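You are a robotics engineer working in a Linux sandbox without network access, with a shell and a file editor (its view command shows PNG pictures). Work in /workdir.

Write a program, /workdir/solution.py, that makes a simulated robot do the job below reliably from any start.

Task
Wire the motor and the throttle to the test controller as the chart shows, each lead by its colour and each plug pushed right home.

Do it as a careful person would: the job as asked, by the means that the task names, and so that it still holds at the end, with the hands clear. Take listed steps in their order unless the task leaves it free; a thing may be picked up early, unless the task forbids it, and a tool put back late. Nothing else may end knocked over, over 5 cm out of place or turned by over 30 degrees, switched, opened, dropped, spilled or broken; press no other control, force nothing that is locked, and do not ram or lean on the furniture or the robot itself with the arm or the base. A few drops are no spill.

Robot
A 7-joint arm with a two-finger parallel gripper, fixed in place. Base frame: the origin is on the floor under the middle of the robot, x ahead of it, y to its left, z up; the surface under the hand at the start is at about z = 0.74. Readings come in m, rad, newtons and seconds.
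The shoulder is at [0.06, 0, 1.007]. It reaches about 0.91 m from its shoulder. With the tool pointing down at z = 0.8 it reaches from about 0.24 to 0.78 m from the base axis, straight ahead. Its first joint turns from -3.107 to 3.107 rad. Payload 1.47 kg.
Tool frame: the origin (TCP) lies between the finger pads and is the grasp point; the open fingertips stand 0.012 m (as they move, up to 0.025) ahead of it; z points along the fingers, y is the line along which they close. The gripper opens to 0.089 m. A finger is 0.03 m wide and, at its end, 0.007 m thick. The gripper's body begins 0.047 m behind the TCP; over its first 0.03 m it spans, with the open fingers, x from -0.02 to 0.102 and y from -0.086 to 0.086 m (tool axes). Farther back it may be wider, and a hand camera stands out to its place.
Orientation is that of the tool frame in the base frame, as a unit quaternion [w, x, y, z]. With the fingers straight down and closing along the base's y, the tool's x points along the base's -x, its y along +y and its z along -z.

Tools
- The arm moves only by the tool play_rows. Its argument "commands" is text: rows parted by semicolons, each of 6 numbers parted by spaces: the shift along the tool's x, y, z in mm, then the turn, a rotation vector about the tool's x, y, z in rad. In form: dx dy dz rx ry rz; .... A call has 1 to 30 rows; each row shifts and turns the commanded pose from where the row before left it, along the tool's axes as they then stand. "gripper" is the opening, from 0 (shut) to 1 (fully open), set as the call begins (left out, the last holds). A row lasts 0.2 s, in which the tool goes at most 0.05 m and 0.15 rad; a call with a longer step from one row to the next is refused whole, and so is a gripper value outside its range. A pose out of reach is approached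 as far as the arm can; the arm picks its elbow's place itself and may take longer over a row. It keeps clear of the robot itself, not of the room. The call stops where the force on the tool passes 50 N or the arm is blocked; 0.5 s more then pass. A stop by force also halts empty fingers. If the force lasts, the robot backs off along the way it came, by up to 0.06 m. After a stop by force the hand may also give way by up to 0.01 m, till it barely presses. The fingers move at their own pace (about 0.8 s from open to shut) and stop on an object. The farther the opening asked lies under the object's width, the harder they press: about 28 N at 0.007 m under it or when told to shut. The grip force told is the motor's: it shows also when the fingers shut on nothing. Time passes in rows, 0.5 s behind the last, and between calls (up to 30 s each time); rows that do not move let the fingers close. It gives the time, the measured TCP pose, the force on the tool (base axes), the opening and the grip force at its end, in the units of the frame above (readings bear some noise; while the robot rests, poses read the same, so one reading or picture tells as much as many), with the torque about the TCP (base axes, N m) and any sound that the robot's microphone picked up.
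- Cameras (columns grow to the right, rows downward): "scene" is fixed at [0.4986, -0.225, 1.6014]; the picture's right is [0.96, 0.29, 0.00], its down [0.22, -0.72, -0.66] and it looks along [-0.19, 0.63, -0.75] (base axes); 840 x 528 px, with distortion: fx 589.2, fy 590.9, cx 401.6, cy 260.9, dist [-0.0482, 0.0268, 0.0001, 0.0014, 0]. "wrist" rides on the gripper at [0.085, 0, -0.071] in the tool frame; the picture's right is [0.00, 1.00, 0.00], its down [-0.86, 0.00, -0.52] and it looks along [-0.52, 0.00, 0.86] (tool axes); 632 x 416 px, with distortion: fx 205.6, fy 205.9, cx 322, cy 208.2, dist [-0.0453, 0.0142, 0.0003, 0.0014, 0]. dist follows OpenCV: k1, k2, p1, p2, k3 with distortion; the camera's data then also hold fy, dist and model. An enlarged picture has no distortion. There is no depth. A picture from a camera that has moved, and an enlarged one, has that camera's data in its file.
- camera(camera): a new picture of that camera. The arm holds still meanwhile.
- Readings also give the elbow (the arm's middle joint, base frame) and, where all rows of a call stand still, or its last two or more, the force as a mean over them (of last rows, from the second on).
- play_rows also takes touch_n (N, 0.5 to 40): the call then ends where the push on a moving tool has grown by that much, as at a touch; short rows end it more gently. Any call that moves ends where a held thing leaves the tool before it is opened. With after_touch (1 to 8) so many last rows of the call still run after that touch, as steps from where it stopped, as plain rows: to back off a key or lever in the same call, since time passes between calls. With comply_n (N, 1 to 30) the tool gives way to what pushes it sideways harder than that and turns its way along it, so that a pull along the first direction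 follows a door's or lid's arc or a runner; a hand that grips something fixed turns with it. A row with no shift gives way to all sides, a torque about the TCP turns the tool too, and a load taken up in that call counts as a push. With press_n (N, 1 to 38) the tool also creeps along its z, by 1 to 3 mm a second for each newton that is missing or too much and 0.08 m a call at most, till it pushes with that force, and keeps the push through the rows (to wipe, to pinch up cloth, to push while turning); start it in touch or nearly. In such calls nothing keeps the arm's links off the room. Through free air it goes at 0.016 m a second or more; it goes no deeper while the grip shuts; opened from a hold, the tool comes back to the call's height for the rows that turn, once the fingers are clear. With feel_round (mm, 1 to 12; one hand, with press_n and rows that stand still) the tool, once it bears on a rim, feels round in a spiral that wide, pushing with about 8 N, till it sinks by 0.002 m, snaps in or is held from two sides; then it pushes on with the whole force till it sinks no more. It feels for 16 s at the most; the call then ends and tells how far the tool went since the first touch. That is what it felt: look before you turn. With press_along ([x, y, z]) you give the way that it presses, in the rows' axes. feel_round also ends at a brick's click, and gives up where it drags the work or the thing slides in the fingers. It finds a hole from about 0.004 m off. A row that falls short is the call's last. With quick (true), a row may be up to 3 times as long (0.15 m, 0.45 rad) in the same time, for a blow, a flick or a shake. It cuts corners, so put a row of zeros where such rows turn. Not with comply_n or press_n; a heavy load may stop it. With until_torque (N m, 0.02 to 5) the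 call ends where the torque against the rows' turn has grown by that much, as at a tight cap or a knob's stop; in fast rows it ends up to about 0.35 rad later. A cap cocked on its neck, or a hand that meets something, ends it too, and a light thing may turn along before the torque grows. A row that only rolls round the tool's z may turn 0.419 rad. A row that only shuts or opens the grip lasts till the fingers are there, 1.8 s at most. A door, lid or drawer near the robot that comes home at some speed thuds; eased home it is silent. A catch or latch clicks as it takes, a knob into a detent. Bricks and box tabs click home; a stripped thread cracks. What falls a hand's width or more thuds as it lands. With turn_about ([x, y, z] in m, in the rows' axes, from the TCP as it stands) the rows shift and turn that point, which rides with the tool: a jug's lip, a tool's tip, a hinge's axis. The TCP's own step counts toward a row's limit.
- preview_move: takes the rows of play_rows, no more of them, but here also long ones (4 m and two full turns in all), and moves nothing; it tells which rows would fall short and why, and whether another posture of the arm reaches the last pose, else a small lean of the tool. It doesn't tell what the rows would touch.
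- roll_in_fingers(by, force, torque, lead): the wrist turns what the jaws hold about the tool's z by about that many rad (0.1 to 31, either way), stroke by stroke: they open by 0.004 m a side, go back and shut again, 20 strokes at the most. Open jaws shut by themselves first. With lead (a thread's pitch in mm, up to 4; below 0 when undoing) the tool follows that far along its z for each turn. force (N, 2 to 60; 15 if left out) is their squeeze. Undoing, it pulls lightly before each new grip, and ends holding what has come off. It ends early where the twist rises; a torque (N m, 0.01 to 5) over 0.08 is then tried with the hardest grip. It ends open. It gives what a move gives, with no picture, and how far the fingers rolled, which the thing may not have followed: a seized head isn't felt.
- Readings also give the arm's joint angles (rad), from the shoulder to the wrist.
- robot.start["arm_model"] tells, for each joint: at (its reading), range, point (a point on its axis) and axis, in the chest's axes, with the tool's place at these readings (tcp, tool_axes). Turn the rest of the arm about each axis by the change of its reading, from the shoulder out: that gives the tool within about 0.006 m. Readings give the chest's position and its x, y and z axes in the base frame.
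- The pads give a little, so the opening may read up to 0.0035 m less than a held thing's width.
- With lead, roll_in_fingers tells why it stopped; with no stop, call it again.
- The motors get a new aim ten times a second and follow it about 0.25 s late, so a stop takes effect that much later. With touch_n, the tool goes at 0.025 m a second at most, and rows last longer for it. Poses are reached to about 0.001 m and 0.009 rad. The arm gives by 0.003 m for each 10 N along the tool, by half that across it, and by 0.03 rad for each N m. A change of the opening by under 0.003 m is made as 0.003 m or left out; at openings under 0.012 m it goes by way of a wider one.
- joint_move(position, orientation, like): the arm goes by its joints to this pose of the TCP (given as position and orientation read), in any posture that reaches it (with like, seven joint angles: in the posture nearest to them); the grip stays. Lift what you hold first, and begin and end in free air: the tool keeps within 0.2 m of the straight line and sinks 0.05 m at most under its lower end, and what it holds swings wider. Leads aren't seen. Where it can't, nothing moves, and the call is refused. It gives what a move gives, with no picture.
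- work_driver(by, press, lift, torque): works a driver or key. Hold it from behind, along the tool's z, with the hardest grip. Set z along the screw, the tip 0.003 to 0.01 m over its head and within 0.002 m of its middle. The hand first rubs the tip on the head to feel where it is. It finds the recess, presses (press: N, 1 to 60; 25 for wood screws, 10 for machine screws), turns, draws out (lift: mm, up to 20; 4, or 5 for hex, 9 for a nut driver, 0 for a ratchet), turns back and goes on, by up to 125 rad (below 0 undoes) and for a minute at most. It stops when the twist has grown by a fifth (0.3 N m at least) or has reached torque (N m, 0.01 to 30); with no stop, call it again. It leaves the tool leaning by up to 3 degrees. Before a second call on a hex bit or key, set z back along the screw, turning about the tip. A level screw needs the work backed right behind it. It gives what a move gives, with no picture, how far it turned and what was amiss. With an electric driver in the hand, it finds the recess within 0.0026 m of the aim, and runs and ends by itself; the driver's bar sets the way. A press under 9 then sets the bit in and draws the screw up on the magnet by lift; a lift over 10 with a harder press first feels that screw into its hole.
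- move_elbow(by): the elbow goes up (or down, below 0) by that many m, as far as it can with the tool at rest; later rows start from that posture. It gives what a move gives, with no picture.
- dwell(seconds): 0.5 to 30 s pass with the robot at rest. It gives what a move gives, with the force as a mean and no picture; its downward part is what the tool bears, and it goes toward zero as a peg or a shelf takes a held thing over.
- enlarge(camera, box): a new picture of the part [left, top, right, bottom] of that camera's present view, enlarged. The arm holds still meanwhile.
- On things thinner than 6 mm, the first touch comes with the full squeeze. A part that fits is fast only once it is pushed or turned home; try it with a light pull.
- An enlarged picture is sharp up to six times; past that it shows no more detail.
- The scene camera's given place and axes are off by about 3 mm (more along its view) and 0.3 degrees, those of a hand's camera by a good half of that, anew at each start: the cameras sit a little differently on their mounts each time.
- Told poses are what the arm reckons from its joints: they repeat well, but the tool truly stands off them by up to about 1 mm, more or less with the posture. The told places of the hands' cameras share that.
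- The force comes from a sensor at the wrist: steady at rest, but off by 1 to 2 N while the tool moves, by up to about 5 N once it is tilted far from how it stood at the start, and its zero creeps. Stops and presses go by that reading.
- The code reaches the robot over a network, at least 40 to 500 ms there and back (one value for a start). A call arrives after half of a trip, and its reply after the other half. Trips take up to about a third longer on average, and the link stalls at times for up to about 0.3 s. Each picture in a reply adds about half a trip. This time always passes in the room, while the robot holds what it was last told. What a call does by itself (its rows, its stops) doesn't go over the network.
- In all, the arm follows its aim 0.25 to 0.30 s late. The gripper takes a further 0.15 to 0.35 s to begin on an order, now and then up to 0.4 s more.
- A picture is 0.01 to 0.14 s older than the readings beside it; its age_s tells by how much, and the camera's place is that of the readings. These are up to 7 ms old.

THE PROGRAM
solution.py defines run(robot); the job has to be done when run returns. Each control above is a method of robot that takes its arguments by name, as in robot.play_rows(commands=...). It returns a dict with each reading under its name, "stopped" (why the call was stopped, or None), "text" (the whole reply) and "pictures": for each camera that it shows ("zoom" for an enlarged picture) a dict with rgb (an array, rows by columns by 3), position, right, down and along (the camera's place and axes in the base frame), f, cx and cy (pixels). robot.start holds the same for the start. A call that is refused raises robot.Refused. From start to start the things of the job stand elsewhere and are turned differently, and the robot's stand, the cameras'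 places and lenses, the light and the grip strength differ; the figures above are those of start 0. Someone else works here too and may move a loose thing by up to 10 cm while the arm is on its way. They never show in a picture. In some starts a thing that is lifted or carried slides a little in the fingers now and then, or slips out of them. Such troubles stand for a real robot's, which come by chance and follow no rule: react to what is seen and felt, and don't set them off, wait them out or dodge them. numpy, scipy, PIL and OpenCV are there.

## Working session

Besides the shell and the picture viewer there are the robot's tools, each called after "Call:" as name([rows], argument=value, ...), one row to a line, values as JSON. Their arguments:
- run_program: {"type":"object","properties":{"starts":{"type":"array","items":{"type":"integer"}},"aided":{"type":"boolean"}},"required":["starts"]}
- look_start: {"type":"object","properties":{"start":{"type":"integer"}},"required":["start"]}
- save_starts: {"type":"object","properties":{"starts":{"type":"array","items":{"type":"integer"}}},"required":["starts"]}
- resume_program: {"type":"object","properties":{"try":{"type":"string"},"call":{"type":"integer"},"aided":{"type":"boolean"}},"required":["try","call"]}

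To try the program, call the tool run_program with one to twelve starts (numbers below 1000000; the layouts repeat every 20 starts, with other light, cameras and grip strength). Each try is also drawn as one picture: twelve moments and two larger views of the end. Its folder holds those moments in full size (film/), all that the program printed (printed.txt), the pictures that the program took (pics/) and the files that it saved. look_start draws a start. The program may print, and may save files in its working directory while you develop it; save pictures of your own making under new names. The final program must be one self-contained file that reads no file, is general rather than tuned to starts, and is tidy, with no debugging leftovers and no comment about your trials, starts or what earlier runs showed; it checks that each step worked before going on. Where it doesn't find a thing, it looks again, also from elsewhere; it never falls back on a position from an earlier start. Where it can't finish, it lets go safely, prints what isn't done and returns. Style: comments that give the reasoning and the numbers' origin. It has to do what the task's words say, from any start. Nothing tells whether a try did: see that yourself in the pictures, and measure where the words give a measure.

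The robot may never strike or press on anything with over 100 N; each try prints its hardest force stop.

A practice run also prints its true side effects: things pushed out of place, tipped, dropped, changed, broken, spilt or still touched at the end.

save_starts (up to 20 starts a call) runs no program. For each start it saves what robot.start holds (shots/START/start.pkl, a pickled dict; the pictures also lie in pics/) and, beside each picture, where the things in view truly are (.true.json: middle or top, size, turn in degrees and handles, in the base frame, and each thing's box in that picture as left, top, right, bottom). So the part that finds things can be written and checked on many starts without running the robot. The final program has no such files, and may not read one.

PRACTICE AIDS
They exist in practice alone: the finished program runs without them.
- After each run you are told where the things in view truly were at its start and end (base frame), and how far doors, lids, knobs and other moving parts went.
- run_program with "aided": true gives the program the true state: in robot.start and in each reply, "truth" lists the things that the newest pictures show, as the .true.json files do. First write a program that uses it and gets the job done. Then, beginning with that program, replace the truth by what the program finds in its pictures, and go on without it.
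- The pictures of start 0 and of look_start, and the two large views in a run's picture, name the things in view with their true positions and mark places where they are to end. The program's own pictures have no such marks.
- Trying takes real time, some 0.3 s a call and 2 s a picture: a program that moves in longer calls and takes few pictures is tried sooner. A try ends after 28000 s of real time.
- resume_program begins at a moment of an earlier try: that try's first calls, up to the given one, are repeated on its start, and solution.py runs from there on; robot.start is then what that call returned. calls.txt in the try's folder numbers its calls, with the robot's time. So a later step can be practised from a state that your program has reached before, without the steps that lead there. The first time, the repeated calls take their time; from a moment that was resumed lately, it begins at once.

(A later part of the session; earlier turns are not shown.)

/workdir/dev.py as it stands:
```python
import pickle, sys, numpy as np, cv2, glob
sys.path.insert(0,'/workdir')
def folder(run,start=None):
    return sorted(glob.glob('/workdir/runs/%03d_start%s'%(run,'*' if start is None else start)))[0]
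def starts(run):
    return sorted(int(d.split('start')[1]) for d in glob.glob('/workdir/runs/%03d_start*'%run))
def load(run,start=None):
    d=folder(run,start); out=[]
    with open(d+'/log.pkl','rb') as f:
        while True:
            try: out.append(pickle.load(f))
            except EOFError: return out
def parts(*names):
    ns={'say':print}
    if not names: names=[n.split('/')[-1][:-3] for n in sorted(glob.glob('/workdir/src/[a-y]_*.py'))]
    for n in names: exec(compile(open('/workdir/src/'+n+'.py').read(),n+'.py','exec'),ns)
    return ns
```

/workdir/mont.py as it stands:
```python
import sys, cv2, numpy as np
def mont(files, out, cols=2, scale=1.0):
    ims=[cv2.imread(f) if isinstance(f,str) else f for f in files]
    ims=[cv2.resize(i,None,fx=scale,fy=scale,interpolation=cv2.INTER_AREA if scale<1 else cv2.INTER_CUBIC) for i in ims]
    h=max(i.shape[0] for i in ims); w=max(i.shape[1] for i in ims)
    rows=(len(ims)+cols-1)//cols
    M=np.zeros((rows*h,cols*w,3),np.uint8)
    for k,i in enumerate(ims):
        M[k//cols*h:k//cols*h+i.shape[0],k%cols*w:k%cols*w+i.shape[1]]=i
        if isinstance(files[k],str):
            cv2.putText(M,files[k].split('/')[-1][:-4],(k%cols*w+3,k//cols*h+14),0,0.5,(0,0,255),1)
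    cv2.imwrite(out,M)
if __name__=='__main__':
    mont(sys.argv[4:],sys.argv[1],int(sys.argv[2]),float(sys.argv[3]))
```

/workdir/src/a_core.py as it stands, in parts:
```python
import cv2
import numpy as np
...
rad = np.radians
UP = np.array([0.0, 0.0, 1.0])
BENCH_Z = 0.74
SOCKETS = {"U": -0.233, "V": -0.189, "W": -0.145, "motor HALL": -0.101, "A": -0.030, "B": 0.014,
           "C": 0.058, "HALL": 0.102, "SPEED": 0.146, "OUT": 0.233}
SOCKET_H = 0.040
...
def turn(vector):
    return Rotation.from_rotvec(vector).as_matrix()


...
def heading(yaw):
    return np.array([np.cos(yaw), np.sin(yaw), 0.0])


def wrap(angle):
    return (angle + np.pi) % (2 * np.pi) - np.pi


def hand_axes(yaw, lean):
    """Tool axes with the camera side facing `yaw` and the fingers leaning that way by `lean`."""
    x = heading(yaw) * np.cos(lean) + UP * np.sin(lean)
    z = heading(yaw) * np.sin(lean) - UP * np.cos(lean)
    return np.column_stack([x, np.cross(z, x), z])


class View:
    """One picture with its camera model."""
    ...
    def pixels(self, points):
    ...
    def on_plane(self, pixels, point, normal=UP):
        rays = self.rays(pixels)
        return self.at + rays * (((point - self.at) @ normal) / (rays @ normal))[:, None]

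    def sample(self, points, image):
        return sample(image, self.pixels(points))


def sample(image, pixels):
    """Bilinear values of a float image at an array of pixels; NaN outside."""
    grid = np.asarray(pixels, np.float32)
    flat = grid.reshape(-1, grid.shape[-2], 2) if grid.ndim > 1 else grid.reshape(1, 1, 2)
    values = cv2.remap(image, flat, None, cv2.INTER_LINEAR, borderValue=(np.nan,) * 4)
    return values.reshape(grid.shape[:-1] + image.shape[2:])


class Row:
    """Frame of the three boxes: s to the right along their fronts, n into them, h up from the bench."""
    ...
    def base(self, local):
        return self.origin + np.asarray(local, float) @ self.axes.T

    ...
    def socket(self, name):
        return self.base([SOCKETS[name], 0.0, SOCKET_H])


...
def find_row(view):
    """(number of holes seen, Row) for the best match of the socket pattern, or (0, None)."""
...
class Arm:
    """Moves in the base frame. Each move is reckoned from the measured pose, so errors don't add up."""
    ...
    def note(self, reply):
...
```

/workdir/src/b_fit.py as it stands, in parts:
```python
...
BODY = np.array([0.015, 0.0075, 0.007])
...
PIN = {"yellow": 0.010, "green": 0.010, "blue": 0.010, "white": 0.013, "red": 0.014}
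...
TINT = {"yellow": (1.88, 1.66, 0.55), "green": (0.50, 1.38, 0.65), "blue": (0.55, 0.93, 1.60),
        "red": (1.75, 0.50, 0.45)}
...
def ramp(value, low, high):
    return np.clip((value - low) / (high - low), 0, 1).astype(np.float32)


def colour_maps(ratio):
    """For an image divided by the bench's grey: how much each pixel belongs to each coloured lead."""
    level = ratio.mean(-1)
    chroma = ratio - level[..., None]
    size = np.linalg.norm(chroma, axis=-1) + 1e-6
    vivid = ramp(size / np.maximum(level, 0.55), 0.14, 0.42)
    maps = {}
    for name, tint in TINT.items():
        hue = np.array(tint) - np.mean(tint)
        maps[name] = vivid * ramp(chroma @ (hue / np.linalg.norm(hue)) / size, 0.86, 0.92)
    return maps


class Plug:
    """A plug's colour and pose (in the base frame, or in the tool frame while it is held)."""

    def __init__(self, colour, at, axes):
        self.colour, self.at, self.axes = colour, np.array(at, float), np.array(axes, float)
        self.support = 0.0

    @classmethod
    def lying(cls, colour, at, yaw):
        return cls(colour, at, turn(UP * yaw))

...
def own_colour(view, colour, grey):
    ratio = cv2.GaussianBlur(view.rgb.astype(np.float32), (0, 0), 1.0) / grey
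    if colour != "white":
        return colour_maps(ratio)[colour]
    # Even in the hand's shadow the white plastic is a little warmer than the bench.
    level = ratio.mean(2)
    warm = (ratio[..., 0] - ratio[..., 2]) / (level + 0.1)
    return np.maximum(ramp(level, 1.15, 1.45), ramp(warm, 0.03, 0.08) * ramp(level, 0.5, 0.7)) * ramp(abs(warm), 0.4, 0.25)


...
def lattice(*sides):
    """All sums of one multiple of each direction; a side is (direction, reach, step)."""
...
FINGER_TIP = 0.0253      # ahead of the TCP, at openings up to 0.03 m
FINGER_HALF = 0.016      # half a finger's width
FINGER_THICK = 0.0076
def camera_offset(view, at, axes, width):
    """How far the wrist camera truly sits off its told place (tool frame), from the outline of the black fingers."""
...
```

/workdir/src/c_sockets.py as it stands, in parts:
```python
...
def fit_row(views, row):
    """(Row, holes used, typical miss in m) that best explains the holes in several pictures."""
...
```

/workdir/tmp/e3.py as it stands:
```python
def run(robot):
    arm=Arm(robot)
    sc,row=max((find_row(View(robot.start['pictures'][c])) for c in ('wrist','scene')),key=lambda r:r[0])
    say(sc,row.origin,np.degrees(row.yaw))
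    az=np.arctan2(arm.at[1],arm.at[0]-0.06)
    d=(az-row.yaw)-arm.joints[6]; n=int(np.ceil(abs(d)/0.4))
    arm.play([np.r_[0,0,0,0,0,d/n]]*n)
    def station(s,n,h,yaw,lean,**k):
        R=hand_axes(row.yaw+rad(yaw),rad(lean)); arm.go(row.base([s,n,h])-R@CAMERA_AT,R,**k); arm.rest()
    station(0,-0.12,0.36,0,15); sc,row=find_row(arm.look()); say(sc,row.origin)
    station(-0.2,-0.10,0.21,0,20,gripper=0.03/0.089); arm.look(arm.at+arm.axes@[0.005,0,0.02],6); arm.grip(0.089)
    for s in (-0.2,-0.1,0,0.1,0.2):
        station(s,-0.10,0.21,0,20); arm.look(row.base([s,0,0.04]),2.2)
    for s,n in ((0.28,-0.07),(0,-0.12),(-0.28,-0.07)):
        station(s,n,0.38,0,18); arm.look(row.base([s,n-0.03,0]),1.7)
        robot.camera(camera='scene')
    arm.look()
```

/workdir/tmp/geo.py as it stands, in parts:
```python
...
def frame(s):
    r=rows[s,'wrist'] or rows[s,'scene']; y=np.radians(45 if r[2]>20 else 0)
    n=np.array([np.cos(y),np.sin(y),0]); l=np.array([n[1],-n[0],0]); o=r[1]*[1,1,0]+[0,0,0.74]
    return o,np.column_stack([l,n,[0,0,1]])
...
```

View /workdir/tmp/a.png

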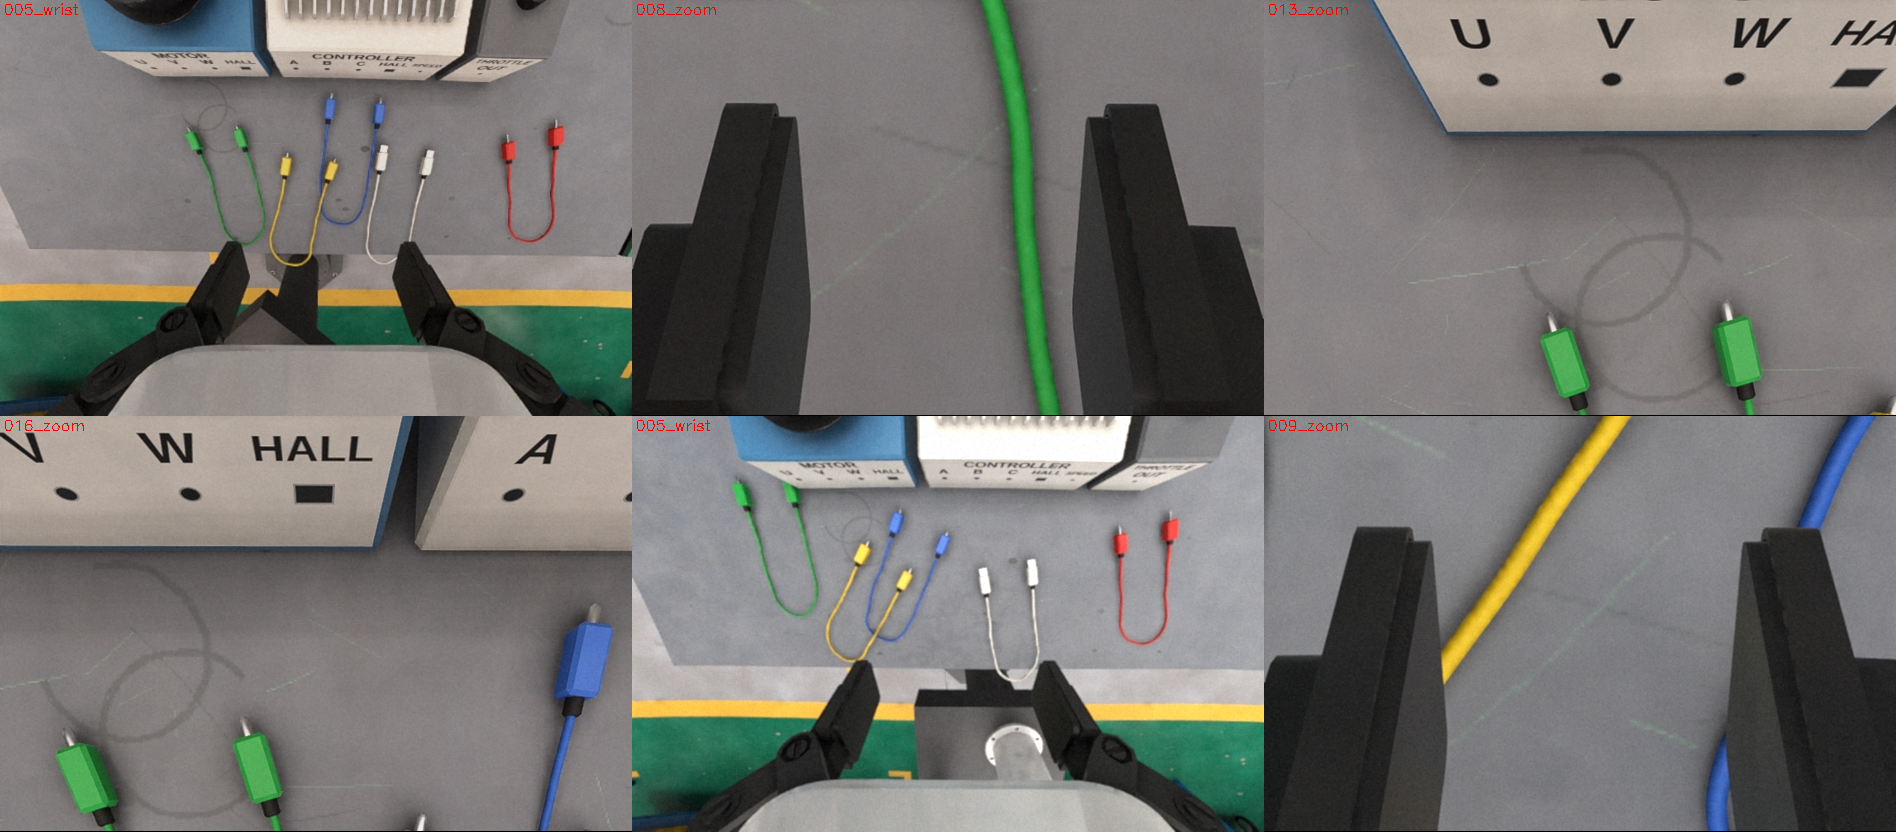

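```bash
cd /workdir
cat > src/e_room.py <<'E'


# What stands on the bench, in the row's frame, measured in pictures. Blocks: s from, to, n from, to, top.
BLOCKS = [(-0.262, 0.277, 0.0, 0.145, 0.095),      # the three boxes
          (-0.055, 0.175, 0.028, 0.135, 0.108),    # cooling fins
          (-0.450, 0.550, 0.230, 0.600, 0.600)]    # the chart
# Upright cylinders: s, n, radius, top.
DRUMS = [(-0.167, 0.08, 0.067, 0.146), (-0.167, 0.08, 0.047, 0.156), (-0.167, 0.08, 0.013, 0.179),   # wheel
         (0.233, 0.055, 0.018, 0.112)]                                                                # knob
SHOULDER = np.array([0.06, 0.0, 1.007])


def corners(*spans):
    return np.array(np.meshgrid(*spans)).reshape(3, -1).T


def finger_parts(width):
    """Corner points of the convex parts of both fingers, in the tool frame."""
    tip = np.interp(width, [0.031, 0.053, 0.089], [FINGER_TIP, 0.0227, 0.0124])
    knuckle = np.interp(width, [0.0, 0.015, 0.031, 0.089], [0.052, 0.058, 0.065, 0.086])
    inner, wide = width / 2, (-FINGER_HALF, FINGER_HALF)
    parts = [corners(wide, (inner, inner + FINGER_THICK), (tip - 0.042, tip)),
             corners(wide, (inner, inner + 0.0146), (tip - 0.042, tip - 0.010)),
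             np.vstack([corners(wide, (inner, inner + 0.022), (tip - 0.036,)),
                        corners((-0.019, 0.019), (0.02, knuckle), (-0.042, -0.070))])]
    return parts + [part * [1, -1, 1] for part in parts]


PALM_PARTS = [np.vstack([corners((-0.02, 0.02), (-0.048, 0.048), (-0.047,)),
                         corners((-0.037, 0.037), (-0.04, 0.04), (-0.15, -0.25))]),
              corners((-0.055, -0.032), (-0.014, 0.014), (-0.119, -0.083)),
              np.array([[x, y, z] for x, z in ((0.097, -0.066), (0.074, -0.078), (0.109, -0.086), (0.089, -0.098),
                                               (0.03, -0.14)) for y in (-0.014, 0.014)])]


@functools.lru_cache(None)
def hand_points(width):
    """Points all over the hand, at most about 12 mm apart, and the room that each is to keep."""
    points, margins = [], []
    for k, part in enumerate(finger_parts(width) + PALM_PARTS):
        lines = [np.linspace(a, b, 2 + int(np.linalg.norm(b - a) / 0.012)) for a, b in itertools.combinations(part, 2)]
        dots = np.vstack([part] + lines)
        points.append(dots[np.unique(np.rint(dots / 0.006), axis=0, return_index=True)[1]])
        margins.append(np.full(len(points[-1]), 0.0015 if k in (0, 1, 3, 4) else 0.005))
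    return np.vstack(points), np.concatenate(margins)


def distance_to_things(local, seated=()):
    """How far points of the row's frame are from the boxes and from the plugs in the named sockets."""
    s, n, h = np.moveaxis(local, -1, 0)
    nearest = np.full(s.shape, np.inf)
    plugs = [(SOCKETS[name] - 0.0075, SOCKETS[name] + 0.0075, -0.042, 0.0, SOCKET_H + 0.007) for name in seated]
    for s0, s1, n0, n1, top in BLOCKS + plugs:
        ds, dn = np.maximum(np.maximum(s0 - s, s - s1), 0), np.maximum(np.maximum(n0 - n, n - n1), 0)
        nearest = np.minimum(nearest, np.sqrt(ds ** 2 + dn ** 2 + np.maximum(h - top, 0) ** 2))
    for s0, n0, radius, top in DRUMS:
        nearest = np.minimum(nearest, np.hypot(np.maximum(np.hypot(s - s0, n - n0) - radius, 0), np.maximum(h - top, 0)))
    return nearest


def hand_room(row, at, axes, width, seated=()):
    """Spare room round the hand at this pose; below zero it would come too near to something."""
    points, margins = hand_points(round(width, 3))
    return np.min(distance_to_things(row.local(at + points @ axes.T), seated) - margins)


def in_reach(at, axes):
    """The wrist joint lies 0.247 m behind the TCP and 0.076 m aside; stretched out, it is 0.649 m from the shoulder."""
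    flange = at - 0.247 * axes[:, 2] - SHOULDER
    along = flange @ axes[:, 2]
    return 0.17 < np.hypot(along, np.linalg.norm(flange - along * axes[:, 2]) - 0.076) < 0.632
E
cat > src/f_sight.py <<'E'


COLOURS = ("yellow", "green", "blue", "white", "red")
# Where leads can lie, in the row's frame: s from, to, n from, to.
FIELD = (-0.56, 0.58, -0.31, 0.20)


def paint(mask, view, points):
    """Fill the picture of a convex solid, given by its corners. What lies beside or behind the lens is cut off."""
    lines = np.vstack([np.linspace(a, b, 12) for a, b in itertools.combinations(points, 2)])
    q = (lines - view.at) @ view.axes
    lines = lines[np.hypot(q[:, 0], q[:, 1]) < 2.4 * q[:, 2]]
    if len(lines) > 2:
        cv2.fillConvexPoly(mask, cv2.convexHull(np.rint(view.pixels(lines)).astype(np.int32)), 1)


class Sight:
    """A wrist picture of the bench, sorted into the leads' colours."""

    def __init__(self, view, row, arm, seated):
        self.view = view
        hidden = np.zeros(view.rgb.shape[:2], np.uint8)
        for s0, s1, n0, n1, top in BLOCKS[:2]:
            paint(hidden, view, row.base(corners((s0 - 0.002, s1 + 0.002), (n0 - 0.002, n1), (0, top + 0.002))))
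        ring = np.array([heading(a) for a in np.arange(12) * np.pi / 6])
        for s, n, radius, top in DRUMS:
            paint(hidden, view, row.base(np.vstack([ring * (radius + 0.004) + [s, n, h] for h in (0.1, top)])))
        for name in seated:
            paint(hidden, view, row.base(corners((-0.01, 0.01), (-0.039, 0), (-0.009, 0.009)) + [SOCKETS[name], 0, SOCKET_H]))
        for part in finger_parts(arm.width) + PALM_PARTS[:1]:
            paint(hidden, view, arm.at + part @ arm.axes.T)
        hidden = cv2.dilate(hidden, np.ones((3, 3), np.uint8)) > 0
        u, v = np.meshgrid(np.arange(0, view.size[0], 4), np.arange(0, view.size[1], 4))
        s, n, _ = row.local(view.on_plane(np.c_[u.ravel(), v.ravel()], row.origin)).T
        field = ((s > FIELD[0]) & (s < FIELD[1]) & (n > FIELD[2]) & (n < FIELD[3])).reshape(u.shape)
        hidden |= cv2.resize(field.astype(np.uint8), tuple(view.size), interpolation=cv2.INTER_NEAREST) == 0
        self.shown = (~hidden).astype(np.float32)
        self.grey = np.median(view.rgb[~hidden] if not hidden.all() else view.rgb.reshape(-1, 3), 0).astype(np.float32)
        ratio = cv2.GaussianBlur(view.rgb.astype(np.float32), (0, 0), 0.6) / self.grey
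        self.own = {name: share * self.shown for name, share in colour_maps(ratio).items()}
        # White and black are judged against the bench nearby (the median over 0.07 m), which has shadows.
        level = np.where(hidden, 1.0, ratio.mean(2))
        size = int(np.clip(0.07 * view.f[0] / (view.at[2] - BENCH_Z) / 8, 3, 100)) * 2 + 1
        near = cv2.medianBlur(np.clip(level[::4, ::4] * 100, 0, 255).astype(np.uint8), size)
        near = cv2.resize(near, tuple(view.size)).astype(np.float32) / 100 + 1e-3
        self.own["white"] = ramp(ratio.min(2) / near, 1.12, 1.40) * self.shown
        self.dark = ramp(ratio.max(2) / near, 0.75, 0.5) * self.shown

    def others(self, colour):
        return np.max([share for name, share in self.own.items() if name != colour], 0)

    def read(self, image, points):
        return np.nan_to_num(self.view.sample(points, image))

    def plugs(self, colour):
        """The plugs of one colour that lie on the bench, best first."""
        view, own, rest = self.view, self.own[colour], self.others(colour)
        scale = view.f[0] / (view.at[2] - BENCH_Z)
        # A cord is too thin to fill a blur of 4 mm; a plug's body isn't.
        bulk = cv2.GaussianBlur(own, (0, 0), 0.004 * scale)
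        window = np.ones((int(0.02 * scale) | 1,) * 2, np.uint8)
        v, u = np.nonzero((bulk > 0.55) & (bulk == cv2.dilate(bulk, window)))
        if not len(u):
            return []
        order = np.argsort(-bulk[v, u])[:12]
        body = np.minimum(own + 0.7 * rest, 1)
        found = [self.match(colour, middle, own, body)
                 for middle in view.on_plane(np.c_[u, v][order], UP * (BENCH_Z + BODY[2]))]
        kept = []
        for plug in sorted(found, key=lambda plug: -plug.support):
            if plug.support > 0.62 and all(np.linalg.norm(plug.at - other.at) > 0.016 for other in kept):
                kept.append(plug)
        return kept

    def match(self, colour, middle, own, body):
        """The best pose near a point: own colour on the body, none beside it or ahead, and a black boot behind."""
        inside = corners(np.linspace(-0.012, 0.012, 7), (-0.0045, 0, 0.0045), (-0.002, 0.004))
        boot = corners((-0.0185, -0.0205), (-0.0015, 0, 0.0015), (0.002,))
        best = Plug.lying(colour, middle, 0.0)
        for yaws, reach, step in ((np.arange(0, 360, 12), 0.012, 0.002), (np.arange(-9, 10, 3), 0.002, 0.0007)):
            places = best.at + lattice(([1, 0, 0], reach, step), ([0, 1, 0], reach, step))
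            scores = []
            for yaw in best.yaw + rad(yaws):
                axes = turn(UP * yaw)
                # Seen aslant, the body's top and foot spread its outline by this much.
                sight = (middle - self.view.at) @ axes
                spread = BODY[:2] + 0.005 * abs(sight[:2] / sight[2]) + 0.003
                nose = spread[0] + (PIN[colour] if colour == "white" else 0)
                outside = np.vstack([corners(np.linspace(-0.012, 0.012, 7), (-spread[1], spread[1]), (0,)),
                                     corners((-spread[0], nose), (-0.006, -0.005, 0.005, 0.006), (0,))])
                on, off, black = (self.read(image, places[:, None] + local @ axes.T).mean(1)
                                  for image, local in ((body, inside), (own, outside), (self.dark, boot)))
                score = 0.75 * on - 0.6 * off + 0.25 * black
                scores.append((score.max(), yaw, places[score.argmax()]))
            score, yaw, place = max(scores, key=lambda item: item[0])
            best = Plug.lying(colour, place, yaw)
            best.support = score
        return best
E
sed -i 's/^import cv2$/import functools\nimport itertools\n\nimport cv2/' src/a_core.py
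cat > tmp/t5.py <<'E'
from dev import *
from mont import mont
import time,copy
globals().update(parts())
out={}; ims=[]
for s in starts(7):
    L=load(7,s)
    class R: start=L[0][2]
    arm=Arm(R); views=[]; 
    for n,kw,o in L[1:]:
        if n=='play_rows': arm.note(o)
        else:
            v=View(list(o['pictures'].values())[0]); views.append((v,copy.copy(arm),o.get('truth')))
    a=views[1][1]; off,miss=camera_offset(views[1][0],a.at,a.axes,a.width)
    for k,v in enumerate(views):
        if k not in (8,10,12): v[0].at=v[0].at+v[1].axes@off
    sc,row=find_row(views[0][0])
    row,n,m=fit_row([v[0] for v in views[2:7]],row)
    out[s]=(row.origin,row.yaw,off)
    T=[]
    for v in views:
        tr=v[2]['things'] if isinstance(v[2],dict) else v[2]
        for t in tr:
            if 'plug' in t['name'] and not any(np.allclose(t['centre'],q['centre']) for q in T): T.append(t)
    errs=[]; hit=set(); false=[]; t0=time.time()
    for k in (7,9,11):
        v,a,_=views[k]; S=Sight(v,row,a,[]); im=v.rgb[...,::-1].copy(); im[S.shown==0]//=2
        for c in COLOURS:
            for p in S.plugs(c):
                d=heading(p.yaw); cen=p.at+d*(PIN[c]-0.008)/2
                j=min(range(len(T)),key=lambda j:np.linalg.norm(T[j]['centre']-cen)); t=T[j]
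                e=np.linalg.norm((t['centre']-cen)[:2]); ey=np.degrees(wrap(p.yaw-rad(t['yaw']+90)))
                if e<0.008 and t['name'].startswith(c): errs.append((e*1000,abs(ey),p.support)); hit.add(j)
                else: false.append((c,round(p.support,2),row.local(p.at)[:2].round(2).tolist()))
                q=v.pixels(p.points([[0,0,0],[.03,0,0]])).astype(int); cv2.line(im,tuple(map(int,q[0])),tuple(map(int,q[1])),(255,0,255),1)
        if s in (0,2,6,17): ims.append(im)
    errs=np.array(errs)
    print(s,n,len(hit),len(T),'max err',errs.max(0)[:2].round(1),'min score',np.sort(errs[:,2])[:3].round(2),'false',false,round(time.time()-t0,1))
pickle.dump(out,open('tmp/rows7.pkl','wb')); mont(ims,'tmp/a.png',3)
E
python3 tmp/t5.py
```

```text
0 16 10 10 max err [3.1 5. ] min score [0.73 0.93 1.  ] false [('blue', np.float32(0.7), [0.0, -0.08]), ('red', np.float32(0.66), [0.3, -0.12]), ('yellow', np.float32(0.67), [-0.07, -0.12]), ('yellow', np.float32(0.63), [-0.14, -0.15]), ('red', np.float32(0.74), [0.3, -0.12]), ('yellow', np.float32(0.64), [-0.07, -0.12]), ('yellow', np.float32(0.63), [-0.14, -0.16])] 2.6
1 16 10 10 max err [3.4 5. ] min score [0.98 1.   1.  ] false [('blue', np.float32(0.7), [0.01, -0.12]), ('red', np.float32(0.67), [0.33, -0.03]), ('yellow', np.float32(0.66), [-0.09, -0.12]), ('yellow', np.float32(0.66), [-0.16, -0.16]), ('green', np.float32(0.67), [-0.31, -0.05]), ('yellow', np.float32(0.66), [-0.16, -0.16])] 1.9
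2 16 10 10 max err [ 5.2 32. ] min score [0.82 0.93 0.97] false [('blue', np.float32(0.69), [-0.05, -0.12]), ('red', np.float32(0.67), [0.26, -0.11]), ('red', np.float32(0.64), [0.34, -0.09]), ('yellow', np.float32(0.64), [-0.12, -0.17]), ('yellow', np.float32(0.63), [-0.19, -0.13]), ('green', np.float32(0.67), [-0.26, -0.04]), ('red', np.float32(0.72), [0.26, -0.12]), ('yellow', np.float32(0.68), [-0.12, -0.17])] 2.3
3 15 10 10 max err [6.1 9. ] min score [0.87 1.   1.  ] false [('red', np.float32(0.68), [0.31, -0.13]), ('yellow', np.float32(0.65), [-0.12, -0.17]), ('yellow', np.float32(0.64), [-0.19, -0.13]), ('green', np.float32(0.67), [-0.31, -0.03]), ('red', np.float32(0.74), [0.31, -0.13]), ('yellow', np.float32(0.69), [-0.12, -0.17]), ('yellow', np.float32(0.63), [-0.19, -0.13]), ('blue', np.float32(0.7), [0.02, -0.09])] 1.7
4 16 10 10 max err [2.9 6. ] min score [0.96 0.97 1.  ] false [('red', np.float32(0.64), [0.45, -0.05]), ('red', np.float32(0.62), [0.37, -0.07]), ('yellow', np.float32(0.7), [-0.21, -0.08]), ('green', np.float32(0.65), [-0.32, -0.15]), ('yellow', np.float32(0.71), [-0.23, -0.16]), ('yellow', np.float32(0.68), [-0.21, -0.08]), ('yellow', np.float32(0.63), [-0.14, -0.1]), ('blue', np.float32(0.77), [0.06, -0.07]), ('blue', np.float32(0.69), [0.05, -0.11])] 2.3
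6 15 10 10 max err [4.2 5. ] min score [0.96 1.   1.  ] false [('yellow', np.float32(0.75), [-0.05, -0.04]), ('yellow', np.float32(0.73), [-0.05, -0.08]), ('red', np.float32(0.69), [0.26, -0.1]), ('red', np.float32(0.64), [0.34, -0.11]), ('yellow', np.float32(0.71), [-0.05, -0.08]), ('green', np.float32(0.68), [-0.3, -0.05]), ('red', np.float32(0.73), [0.26, -0.1]), ('yellow', np.float32(0.73), [-0.06, -0.08]), ('yellow', np.float32(0.62), [-0.13, -0.09]), ('blue', np.float32(0.7), [0.03, -0.11])] 2.7
7 15 10 10 max err [ 5.8 11. ] min score [0.87 0.99 0.99] false [('yellow', np.float32(0.72), [-0.07, -0.15]), ('red', np.float32(0.67), [0.34, -0.08]), ('yellow', np.float32(0.69), [-0.07, -0.15]), ('yellow', np.float32(0.64), [-0.16, -0.15]), ('yellow', np.float32(0.72), [-0.17, -0.18]), ('yellow', np.float32(0.71), [-0.07, -0.15]), ('yellow', np.float32(0.64), [-0.15, -0.15])] 2.8
8 16 10 10 max err [2.7 5. ] min score [1. 1. 1.] false [('yellow', np.float32(0.7), [-0.06, -0.18]), ('yellow', np.float32(0.69), [0.01, -0.18]), ('blue', np.float32(0.67), [0.02, -0.09]), ('red', np.float32(0.66), [0.34, -0.14]), ('yellow', np.float32(0.77), [0.01, -0.18]), ('yellow', np.float32(0.65), [-0.06, -0.18]), ('red', np.float32(0.74), [0.34, -0.14]), ('yellow', np.float32(0.76), [0.01, -0.18]), ('yellow', np.float32(0.72), [-0.06, -0.18])] 2.2
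11 14 10 10 max err [3.1 8. ] min score [0.98 1.   1.  ] false [('yellow', np.float32(0.77), [-0.05, -0.08]), ('blue', np.float32(0.7), [-0.04, -0.12]), ('red', np.float32(0.69), [0.33, -0.0]), ('yellow', np.float32(0.69), [-0.07, -0.06]), ('yellow', np.float32(0.63), [-0.14, -0.1]), ('yellow', np.float32(0.68), [-0.07, -0.06])] 2.1
13 16 10 10 max err [  7.6 178. ] min score [0.78 0.86 0.92] false [('blue', np.float32(0.7), [-0.03, -0.09]), ('blue', np.float32(0.63), [0.04, -0.12]), ('red', np.float32(0.64), [0.43, 0.03]), ('red', np.float32(0.62), [0.35, 0.01]), ('yellow', np.float32(0.66), [-0.08, -0.14]), ('yellow', np.float32(0.64), [-0.16, -0.11]), ('yellow', np.float32(0.72), [-0.08, -0.13]), ('yellow', np.float32(0.63), [-0.16, -0.11])] 2.2
17 16 10 10 max err [ 5.5 11. ] min score [0.94 0.94 0.97] false [('green', np.float32(0.64), [-0.32, -0.02]), ('red', np.float32(0.66), [0.3, -0.2]), ('yellow', np.float32(0.66), [-0.09, -0.12])] 1.6
19 15 10 10 max err [ 6.8 15. ] min score [0.75 0.83 1.  ] false [('yellow', np.float32(0.8), [-0.07, -0.14]), ('yellow', np.float32(0.71), [-0.07, -0.18]), ('blue', np.float32(0.7), [-0.02, -0.12]), ('yellow', np.float32(0.65), [-0.15, -0.2]), ('yellow', np.float32(0.65), [-0.07, -0.18]), ('yellow', np.float32(0.67), [-0.15, -0.2]), ('yellow', np.float32(0.67), [-0.07, -0.18])] 1.2
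```

View /workdir/tmp/a.png

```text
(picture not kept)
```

```bash
cd /workdir && python3 - <<'E'
s=open('src/b_fit.py').read()
old=s[s.index("def colour_maps"):s.index("class Plug:")]
new='''def colour_maps(ratio, low, high):
    """For an image divided by the bench's grey: how much each pixel belongs to each coloured lead.

    A pixel of the right hue counts from `low` to `high` times the lead's full saturation.
    """
    level = ratio.mean(-1)
    chroma = ratio - level[..., None]
    size = np.linalg.norm(chroma, axis=-1) + 1e-6
    maps = {}
    for name, tint in TINT.items():
        hue = np.array(tint) / np.mean(tint) - 1
        vivid = ramp(size / np.maximum(level, 0.55) / np.linalg.norm(hue), low, high)
        maps[name] = vivid * ramp(chroma @ (hue / np.linalg.norm(hue)) / size, 0.86, 0.92)
    return maps


'''
s=s.replace(old,new).replace("colour_maps(ratio)[colour]","colour_maps(ratio, 0.17, 0.5)[colour]")
open('src/b_fit.py','w').write(s)
s=open('src/f_sight.py').read()
s=s.replace("colour_maps(ratio).items()","colour_maps(ratio, 0.3, 0.7).items()").replace("(-0.0045, 0, 0.0045), (-0.002, 0.004)","(-0.0055, -0.004, 0, 0.004, 0.0055), (-0.002, 0.004)")
s=s.replace("""            best.support = score
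        return best""","""        # A plug that is partly hidden may be matched askew, so a whole view of it is to rank higher.
        whole = self.read(self.shown, best.points(corners((-0.024, -0.012, 0, 0.012, 0.02), (-0.007, 0.007), (0,))))
        best.support = float(score * (0.7 + 0.3 * whole.mean()))
        return best""").replace("plug.support > 0.62","plug.support > 0.55")
s=s.replace("FIELD = (-0.56, 0.58, -0.31, 0.20)","FIELD = (-0.55, 0.57, -0.30, 0.20)")
open('src/f_sight.py','w').write(s)
E
python3 tmp/t5.py
```

```text
0 16 10 10 max err [2.9 5. ] min score [0.75 0.86 0.99] false [] 1.0
1 16 10 10 max err [3.5 5. ] min score [0.96 0.99 1.  ] false [] 0.8
2 16 10 10 max err [ 5.2 29. ] min score [0.73 0.88 0.89] false [] 1.1
3 15 10 10 max err [ 5.7 12. ] min score [0.77 0.97 0.97] false [] 0.9
4 16 10 10 max err [4. 6.] min score [0.93 0.94 0.98] false [('blue', 0.61, [0.06, -0.07])] 1.1
6 15 10 10 max err [4.1 5. ] min score [0.87 0.98 0.99] false [('yellow', 0.61, [-0.05, -0.08]), ('yellow', 0.59, [-0.05, -0.04]), ('yellow', 0.57, [-0.06, -0.08])] 1.4
7 15 10 10 max err [ 6. 11.] min score [0.7  0.97 0.97] false [('yellow', 0.61, [-0.07, -0.15]), ('yellow', 0.55, [-0.16, -0.15]), ('yellow', 0.7, [-0.16, -0.18]), ('yellow', 0.56, [-0.07, -0.15])] 1.2
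8 16 10 10 max err [2.6 7. ] min score [0.97 0.99 1.  ] false [('yellow', 0.6, [-0.06, -0.18])] 1.3
11 14 10 10 max err [3.5 6. ] min score [0.96 0.97 0.97] false [('yellow', 0.74, [-0.05, -0.08])] 0.8
13 16 10 10 max err [ 6.1 46. ] min score [0.63 0.72 0.83] false [('yellow', 0.56, [-0.08, -0.13])] 1.3
17 16 10 10 max err [ 5.5 11. ] min score [0.8  0.81 0.81] false [] 0.9
19 15 10 10 max err [4. 6.] min score [0.61 0.72 0.99] false [('yellow', 0.62, [-0.07, -0.14]), ('yellow', 0.62, [-0.07, -0.18]), ('yellow', 0.6, [-0.14, -0.2])] 1.1
```

```bash
cd /workdir && cat > src/d_chart.py <<'E'


def read_chart(view, row):
    """{colour: its two sockets} from a picture of the chart, or None if the lines don't show whole.

    The chart lists U, V, W downward on the left and A, B, C on the right, joined by lines in the leads' colours,
    with the throttle's red line below them. Only the HALL sockets take the white blades.
    """
    # The board leans back by about 32 degrees behind the boxes; unroll that plane at 2 mm a pixel.
    right, up = np.meshgrid(np.arange(-0.45, 0.55, 0.002), np.arange(-0.15, 0.50, 0.002))
    points = row.base(np.stack([right, 0.26 + up * np.sin(rad(32)), 0.085 + up * np.cos(rad(32))], -1))
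    sheet = np.nan_to_num(view.sample(points, view.rgb.astype(np.float32)))
    light = sheet.min(2)
    paper = np.median(sheet[light >= np.percentile(light, 92)], 0) + 1e-3
    maps = {name: share > 0.5 for name, share in colour_maps(sheet / paper * 2, 0.3, 0.6).items()}
    blank = ((sheet / paper).min(2) > 0.7).astype(np.float32)
    labels, count = ndimage.label(maps["red"])
    for bar in np.argsort(-np.bincount(labels.ravel())[1:])[:min(count, 12)] + 1:
        dots = np.argwhere(labels == bar)[:, ::-1].astype(float)
        middle = dots.mean(0)
        along = np.linalg.eigh((dots - middle).T @ (dots - middle))[1][:, 1]
        frame = np.sign(along[0]) * np.column_stack([along, [-along[1], along[0]]])
        length, thickness = np.ptp((dots - middle) @ frame, axis=0)
        if length < 30 or length < 5 * thickness or abs(along[0]) < 0.8:
            continue
        beside = corners(np.linspace(-0.35, 0.35, 8), (-0.12, 0.12), (0,))[:, :2] * length @ frame.T + middle
        if np.nan_to_num(sample(blank, beside)).mean() < 0.8:
            continue
        ends = {}
        for colour in ("yellow", "green", "blue"):
            # In lengths of the red line, the other three lie 0.6 to 1.2 above it and span the same gap.
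            labels_here, _ = ndimage.label(maps[colour])
            solid = maps[colour] & (np.bincount(labels_here.ravel())[labels_here] > 0.1 * len(dots))
            x, y = ((np.argwhere(solid)[:, ::-1] - middle) @ frame / length).T
            near = (abs(x) < 0.85) & (y > 0.3) & (y < 1.5)
            x, y = x[near], y[near]
            if len(x) and 0.85 < np.ptp(x) < 1.2:
                ends[colour] = (y[x < x.min() + 0.08].mean(), y[x > x.max() - 0.08].mean())
        if len(ends) < 3:
            continue
        gaps = np.diff(np.sort(list(ends.values()), axis=0), axis=0)
        if gaps.min() > 0.1 and gaps.max() < 1.5 * gaps.min():
            left, right = (sorted(ends, key=lambda colour: -ends[colour][side]) for side in (0, 1))
            wiring = {colour: ("UVW"[left.index(colour)], "ABC"[right.index(colour)]) for colour in ends}
            return {**wiring, "white": ("motor HALL", "HALL"), "red": ("SPEED", "OUT")}
    return None
E
cat > tmp/t6.py <<'E'
from dev import *
globals().update(parts())
rows=pickle.load(open('tmp/rows7.pkl','rb'))
def f(w): return None if w is None else ''.join(''.join(w[c]) for c in ('yellow','green','blue'))
for s in range(20):
    st=pickle.load(open(f'shots/{s}/start.pkl','rb'))
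    if s in rows: row=Row(*rows[s][:2]); more=[View(o['pictures']['scene']) for n,k,o in load(7,s)[1:] if n=='camera' and k['camera']=='scene']
    else: row=max((find_row(View(st['pictures'][c])) for c in ('wrist','scene')),key=lambda r:r[0])[1]; more=[]
    print(s,[f(read_chart(v,row)) for v in [View(st['pictures']['scene']),View(st['pictures']['wrist'])]+more])
E
python3 tmp/t6.py
```

```text
0 ['UAVCWB', None, 'UAVCWB', 'UAVCWB', 'UAVCWB']
1 ['UAVCWB', None, None, 'UAVCWB', 'UAVCWB']
2 ['UAVCWB', None, 'UAVCWB', 'UAVCWB', 'UAVCWB']
3 ['UAVCWB', None, 'UAVCWB', 'UAVCWB', 'UAVCWB']
4 ['UAVCWB', None, 'UAVCWB', 'UAVCWB', 'UAVCWB']
5 ['UAVCWB', None]
6 ['UAVCWB', None, 'UAVCWB', 'UAVCWB', 'UAVCWB']
7 ['UAVCWB', None, 'UAVCWB', 'UAVCWB', 'UAVCWB']
8 ['UAVCWB', None, 'UAVCWB', 'UAVCWB', None]
9 ['UAVCWB', None]
10 ['UAVCWB', None]
11 ['UAVCWB', None, 'UAVCWB', 'UAVCWB', 'UAVCWB']
12 ['UAVCWB', None]
13 ['UAVCWB', None, None, 'UAVCWB', 'UAVCWB']
14 ['UAVCWB', None]
15 ['UAVCWB', None]
16 ['UAVCWB', None]
17 ['UAVCWB', None, 'UAVCWB', 'UAVCWB', None]
18 ['UAVCWB', None]
19 ['UAVCWB', None, 'UAVCWB', 'UAVCWB', 'UAVCWB']
```

```bash
cd /workdir
python3 - <<'E'
from dev import *
globals().update(parts())
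L=load(6); seen=set()
for n,k,o in L[1:]:
    if n=='play_rows':
        key=(str(o['stopped'])[:25],o.get('heard'),'feel_round' in k)
        if key not in seen: seen.add(key); print({a:b for a,b in k.items() if a!='commands'},'|',o['stopped'],'|',{a:o[a] for a in o if a not in('position','orientation','wrist_force','torque','joint angles','elbow','chest position','chest axes','text','pictures','truth','stopped')}, '|', o['text'].split('\n')[-1][:200])
row=Row([0.5,0.4,0.74],rad(45))
for name in SOCKETS:
    out=[]
    for L in (8,12,15,18,20,23,26,29):
        L=rad(L); front=.016*np.cos(L)+.0253*np.sin(L); drop=.0253*np.cos(L)+.016*np.sin(L)
        at=row.socket(name)-row.normal*(0.003+front)+UP*(drop+0.001-0.007)
        pts,m=hand_points(0.027); d=distance_to_things(row.local(at+pts@hand_axes(row.yaw,L).T),[x for x in SOCKETS if x!=name])-m
        out.append(round(d[m>0.002].min()*1000,1))
    print(name,out,len(pts))
E
```

```text
{} | None | {'time_s': 1.8, 'grip_width': 0.0888, 'grasp_force': 0.0, "joints allow a turn about the tool's z of": [4.014, -2.967]} | chest axes: [[1.0, 0.0, 0.0], [0.0, 1.0, 0.0], [0.0, 0.0, 1.0]]
{'touch_n': 2} | stopped in row 5: the force on the tool changed by as much as was asked; the commanded pose now lies on the row's line, as far along as the tool got | {'time_s': 27.2, 'grip_width': 0.0271, 'grasp_force': 0.0, "joints allow a turn about the tool's z of": [3.491, -4.363], 'stopped in row 5': "the force on the tool changed by as much as was asked; the commanded pose now lies on the row's line, as far along as the tool got"} | stopped in row 5: the force on the tool changed by as much as was asked; the commanded pose now lies on the row's line, as far along as the tool got
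{} | None | {'time_s': 63.4, 'grip_width': 0.0149, 'grasp_force': 28.0, "joints allow a turn about the tool's z of": [3.316, -4.189], 'heard': 'snap'} | heard: snap
{'touch_n': 2} | stopped in row 6: the force on the tool changed by as much as was asked; the commanded pose now lies on the row's line, as far along as the tool got | {'time_s': 106.5, 'grip_width': 0.0264, 'grasp_force': 0.0, "joints allow a turn about the tool's z of": [3.142, -4.363], 'stopped in row 6': "the force on the tool changed by as much as was asked; the commanded pose now lies on the row's line, as far along as the tool got"} | stopped in row 6: the force on the tool changed by as much as was asked; the commanded pose now lies on the row's line, as far along as the tool got
{'touch_n': 3} | stopped in row 8: the force on the tool changed by as much as was asked; the commanded pose now lies on the row's line, as far along as the tool got | {'time_s': 125.5, 'grip_width': 0.0149, 'grasp_force': 27.4, "joints allow a turn about the tool's z of": [3.665, -3.665], 'stopped in row 8': "the force on the tool changed by as much as was asked; the commanded pose now lies on the row's line, as far along as the tool got"} | stopped in row 8: the force on the tool changed by as much as was asked; the commanded pose now lies on the row's line, as far along as the tool got
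{'press_n': 36, 'feel_round': 4, 'press_along': [np.float64(0.9781476007338057), np.float64(-6.835808657661922e-17), np.float64(0.20791169081775934)]} | stopped in row 2: it sank and bears again, or is held from two sides; the commanded pose is now the measured one | {'time_s': 132.9, 'mean force': [-6.5, -6.08, 0.68], 'grip_width': 0.0149, 'grasp_force': 28.2, "joints allow a turn about the tool's z of": [3.665, -3.665], 'the tool went since the first touch': [0.0049, 0.0038, 0.0004], 'heard': 'snap', 'stopped in row 2': 'it sank and bears again, or is held from two sides; the commanded pose is now the measured one'} | stopped in row 2: it sank and bears again, or is held from two sides; the commanded pose is now the measured one
{'touch_n': 3} | stopped in row 7: the force on the tool changed by as much as was asked; the commanded pose now lies on the row's line, as far along as the tool got | {'time_s': 263.4, 'grip_width': 0.0149, 'grasp_force': 27.6, "joints allow a turn about the tool's z of": [4.014, -3.491], 'stopped in row 7': "the force on the tool changed by as much as was asked; the commanded pose now lies on the row's line, as far along as the tool got"} | stopped in row 7: the force on the tool changed by as much as was asked; the commanded pose now lies on the row's line, as far along as the tool got
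U [np.float64(-5.0), np.float64(-4.2), np.float64(0.4), np.float64(4.8), np.float64(7.4), np.float64(11.2), np.float64(13.8), np.float64(14.6)] 1543
V [np.float64(-5.0), np.float64(-5.0), np.float64(-5.0), np.float64(-5.0), np.float64(-2.6), np.float64(1.2), np.float64(5.3), np.float64(11.1)] 1543
W [np.float64(-5.0), np.float64(-5.0), np.float64(-5.0), np.float64(-5.0), np.float64(-2.6), np.float64(1.2), np.float64(5.3), np.float64(11.1)] 1543
motor HALL [np.float64(-5.0), np.float64(-4.2), np.float64(0.4), np.float64(4.8), np.float64(7.4), np.float64(11.2), np.float64(13.8), np.float64(14.6)] 1543
A [np.float64(3.0), np.float64(5.5), np.float64(7.3), np.float64(9.1), np.float64(10.3), np.float64(12.1), np.float64(13.8), np.float64(14.6)] 1543
B [np.float64(3.0), np.float64(5.5), np.float64(7.3), np.float64(9.1), np.float64(10.3), np.float64(12.1), np.float64(13.8), np.float64(14.6)] 1543
C [np.float64(3.0), np.float64(5.5), np.float64(7.3), np.float64(9.1), np.float64(10.3), np.float64(12.1), np.float64(13.8), np.float64(14.6)] 1543
HALL [np.float64(3.0), np.float64(5.5), np.float64(7.3), np.float64(9.1), np.float64(10.3), np.float64(12.1), np.float64(13.8), np.float64(14.6)] 1543
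SPEED [np.float64(3.0), np.float64(5.5), np.float64(7.3), np.float64(9.1), np.float64(10.3), np.float64(12.1), np.float64(13.8), np.float64(14.6)] 1543
OUT [np.float64(3.0), np.float64(5.5), np.float64(7.3), np.float64(9.1), np.float64(10.3), np.float64(12.1), np.float64(13.8), np.float64(15.5)] 1543
```

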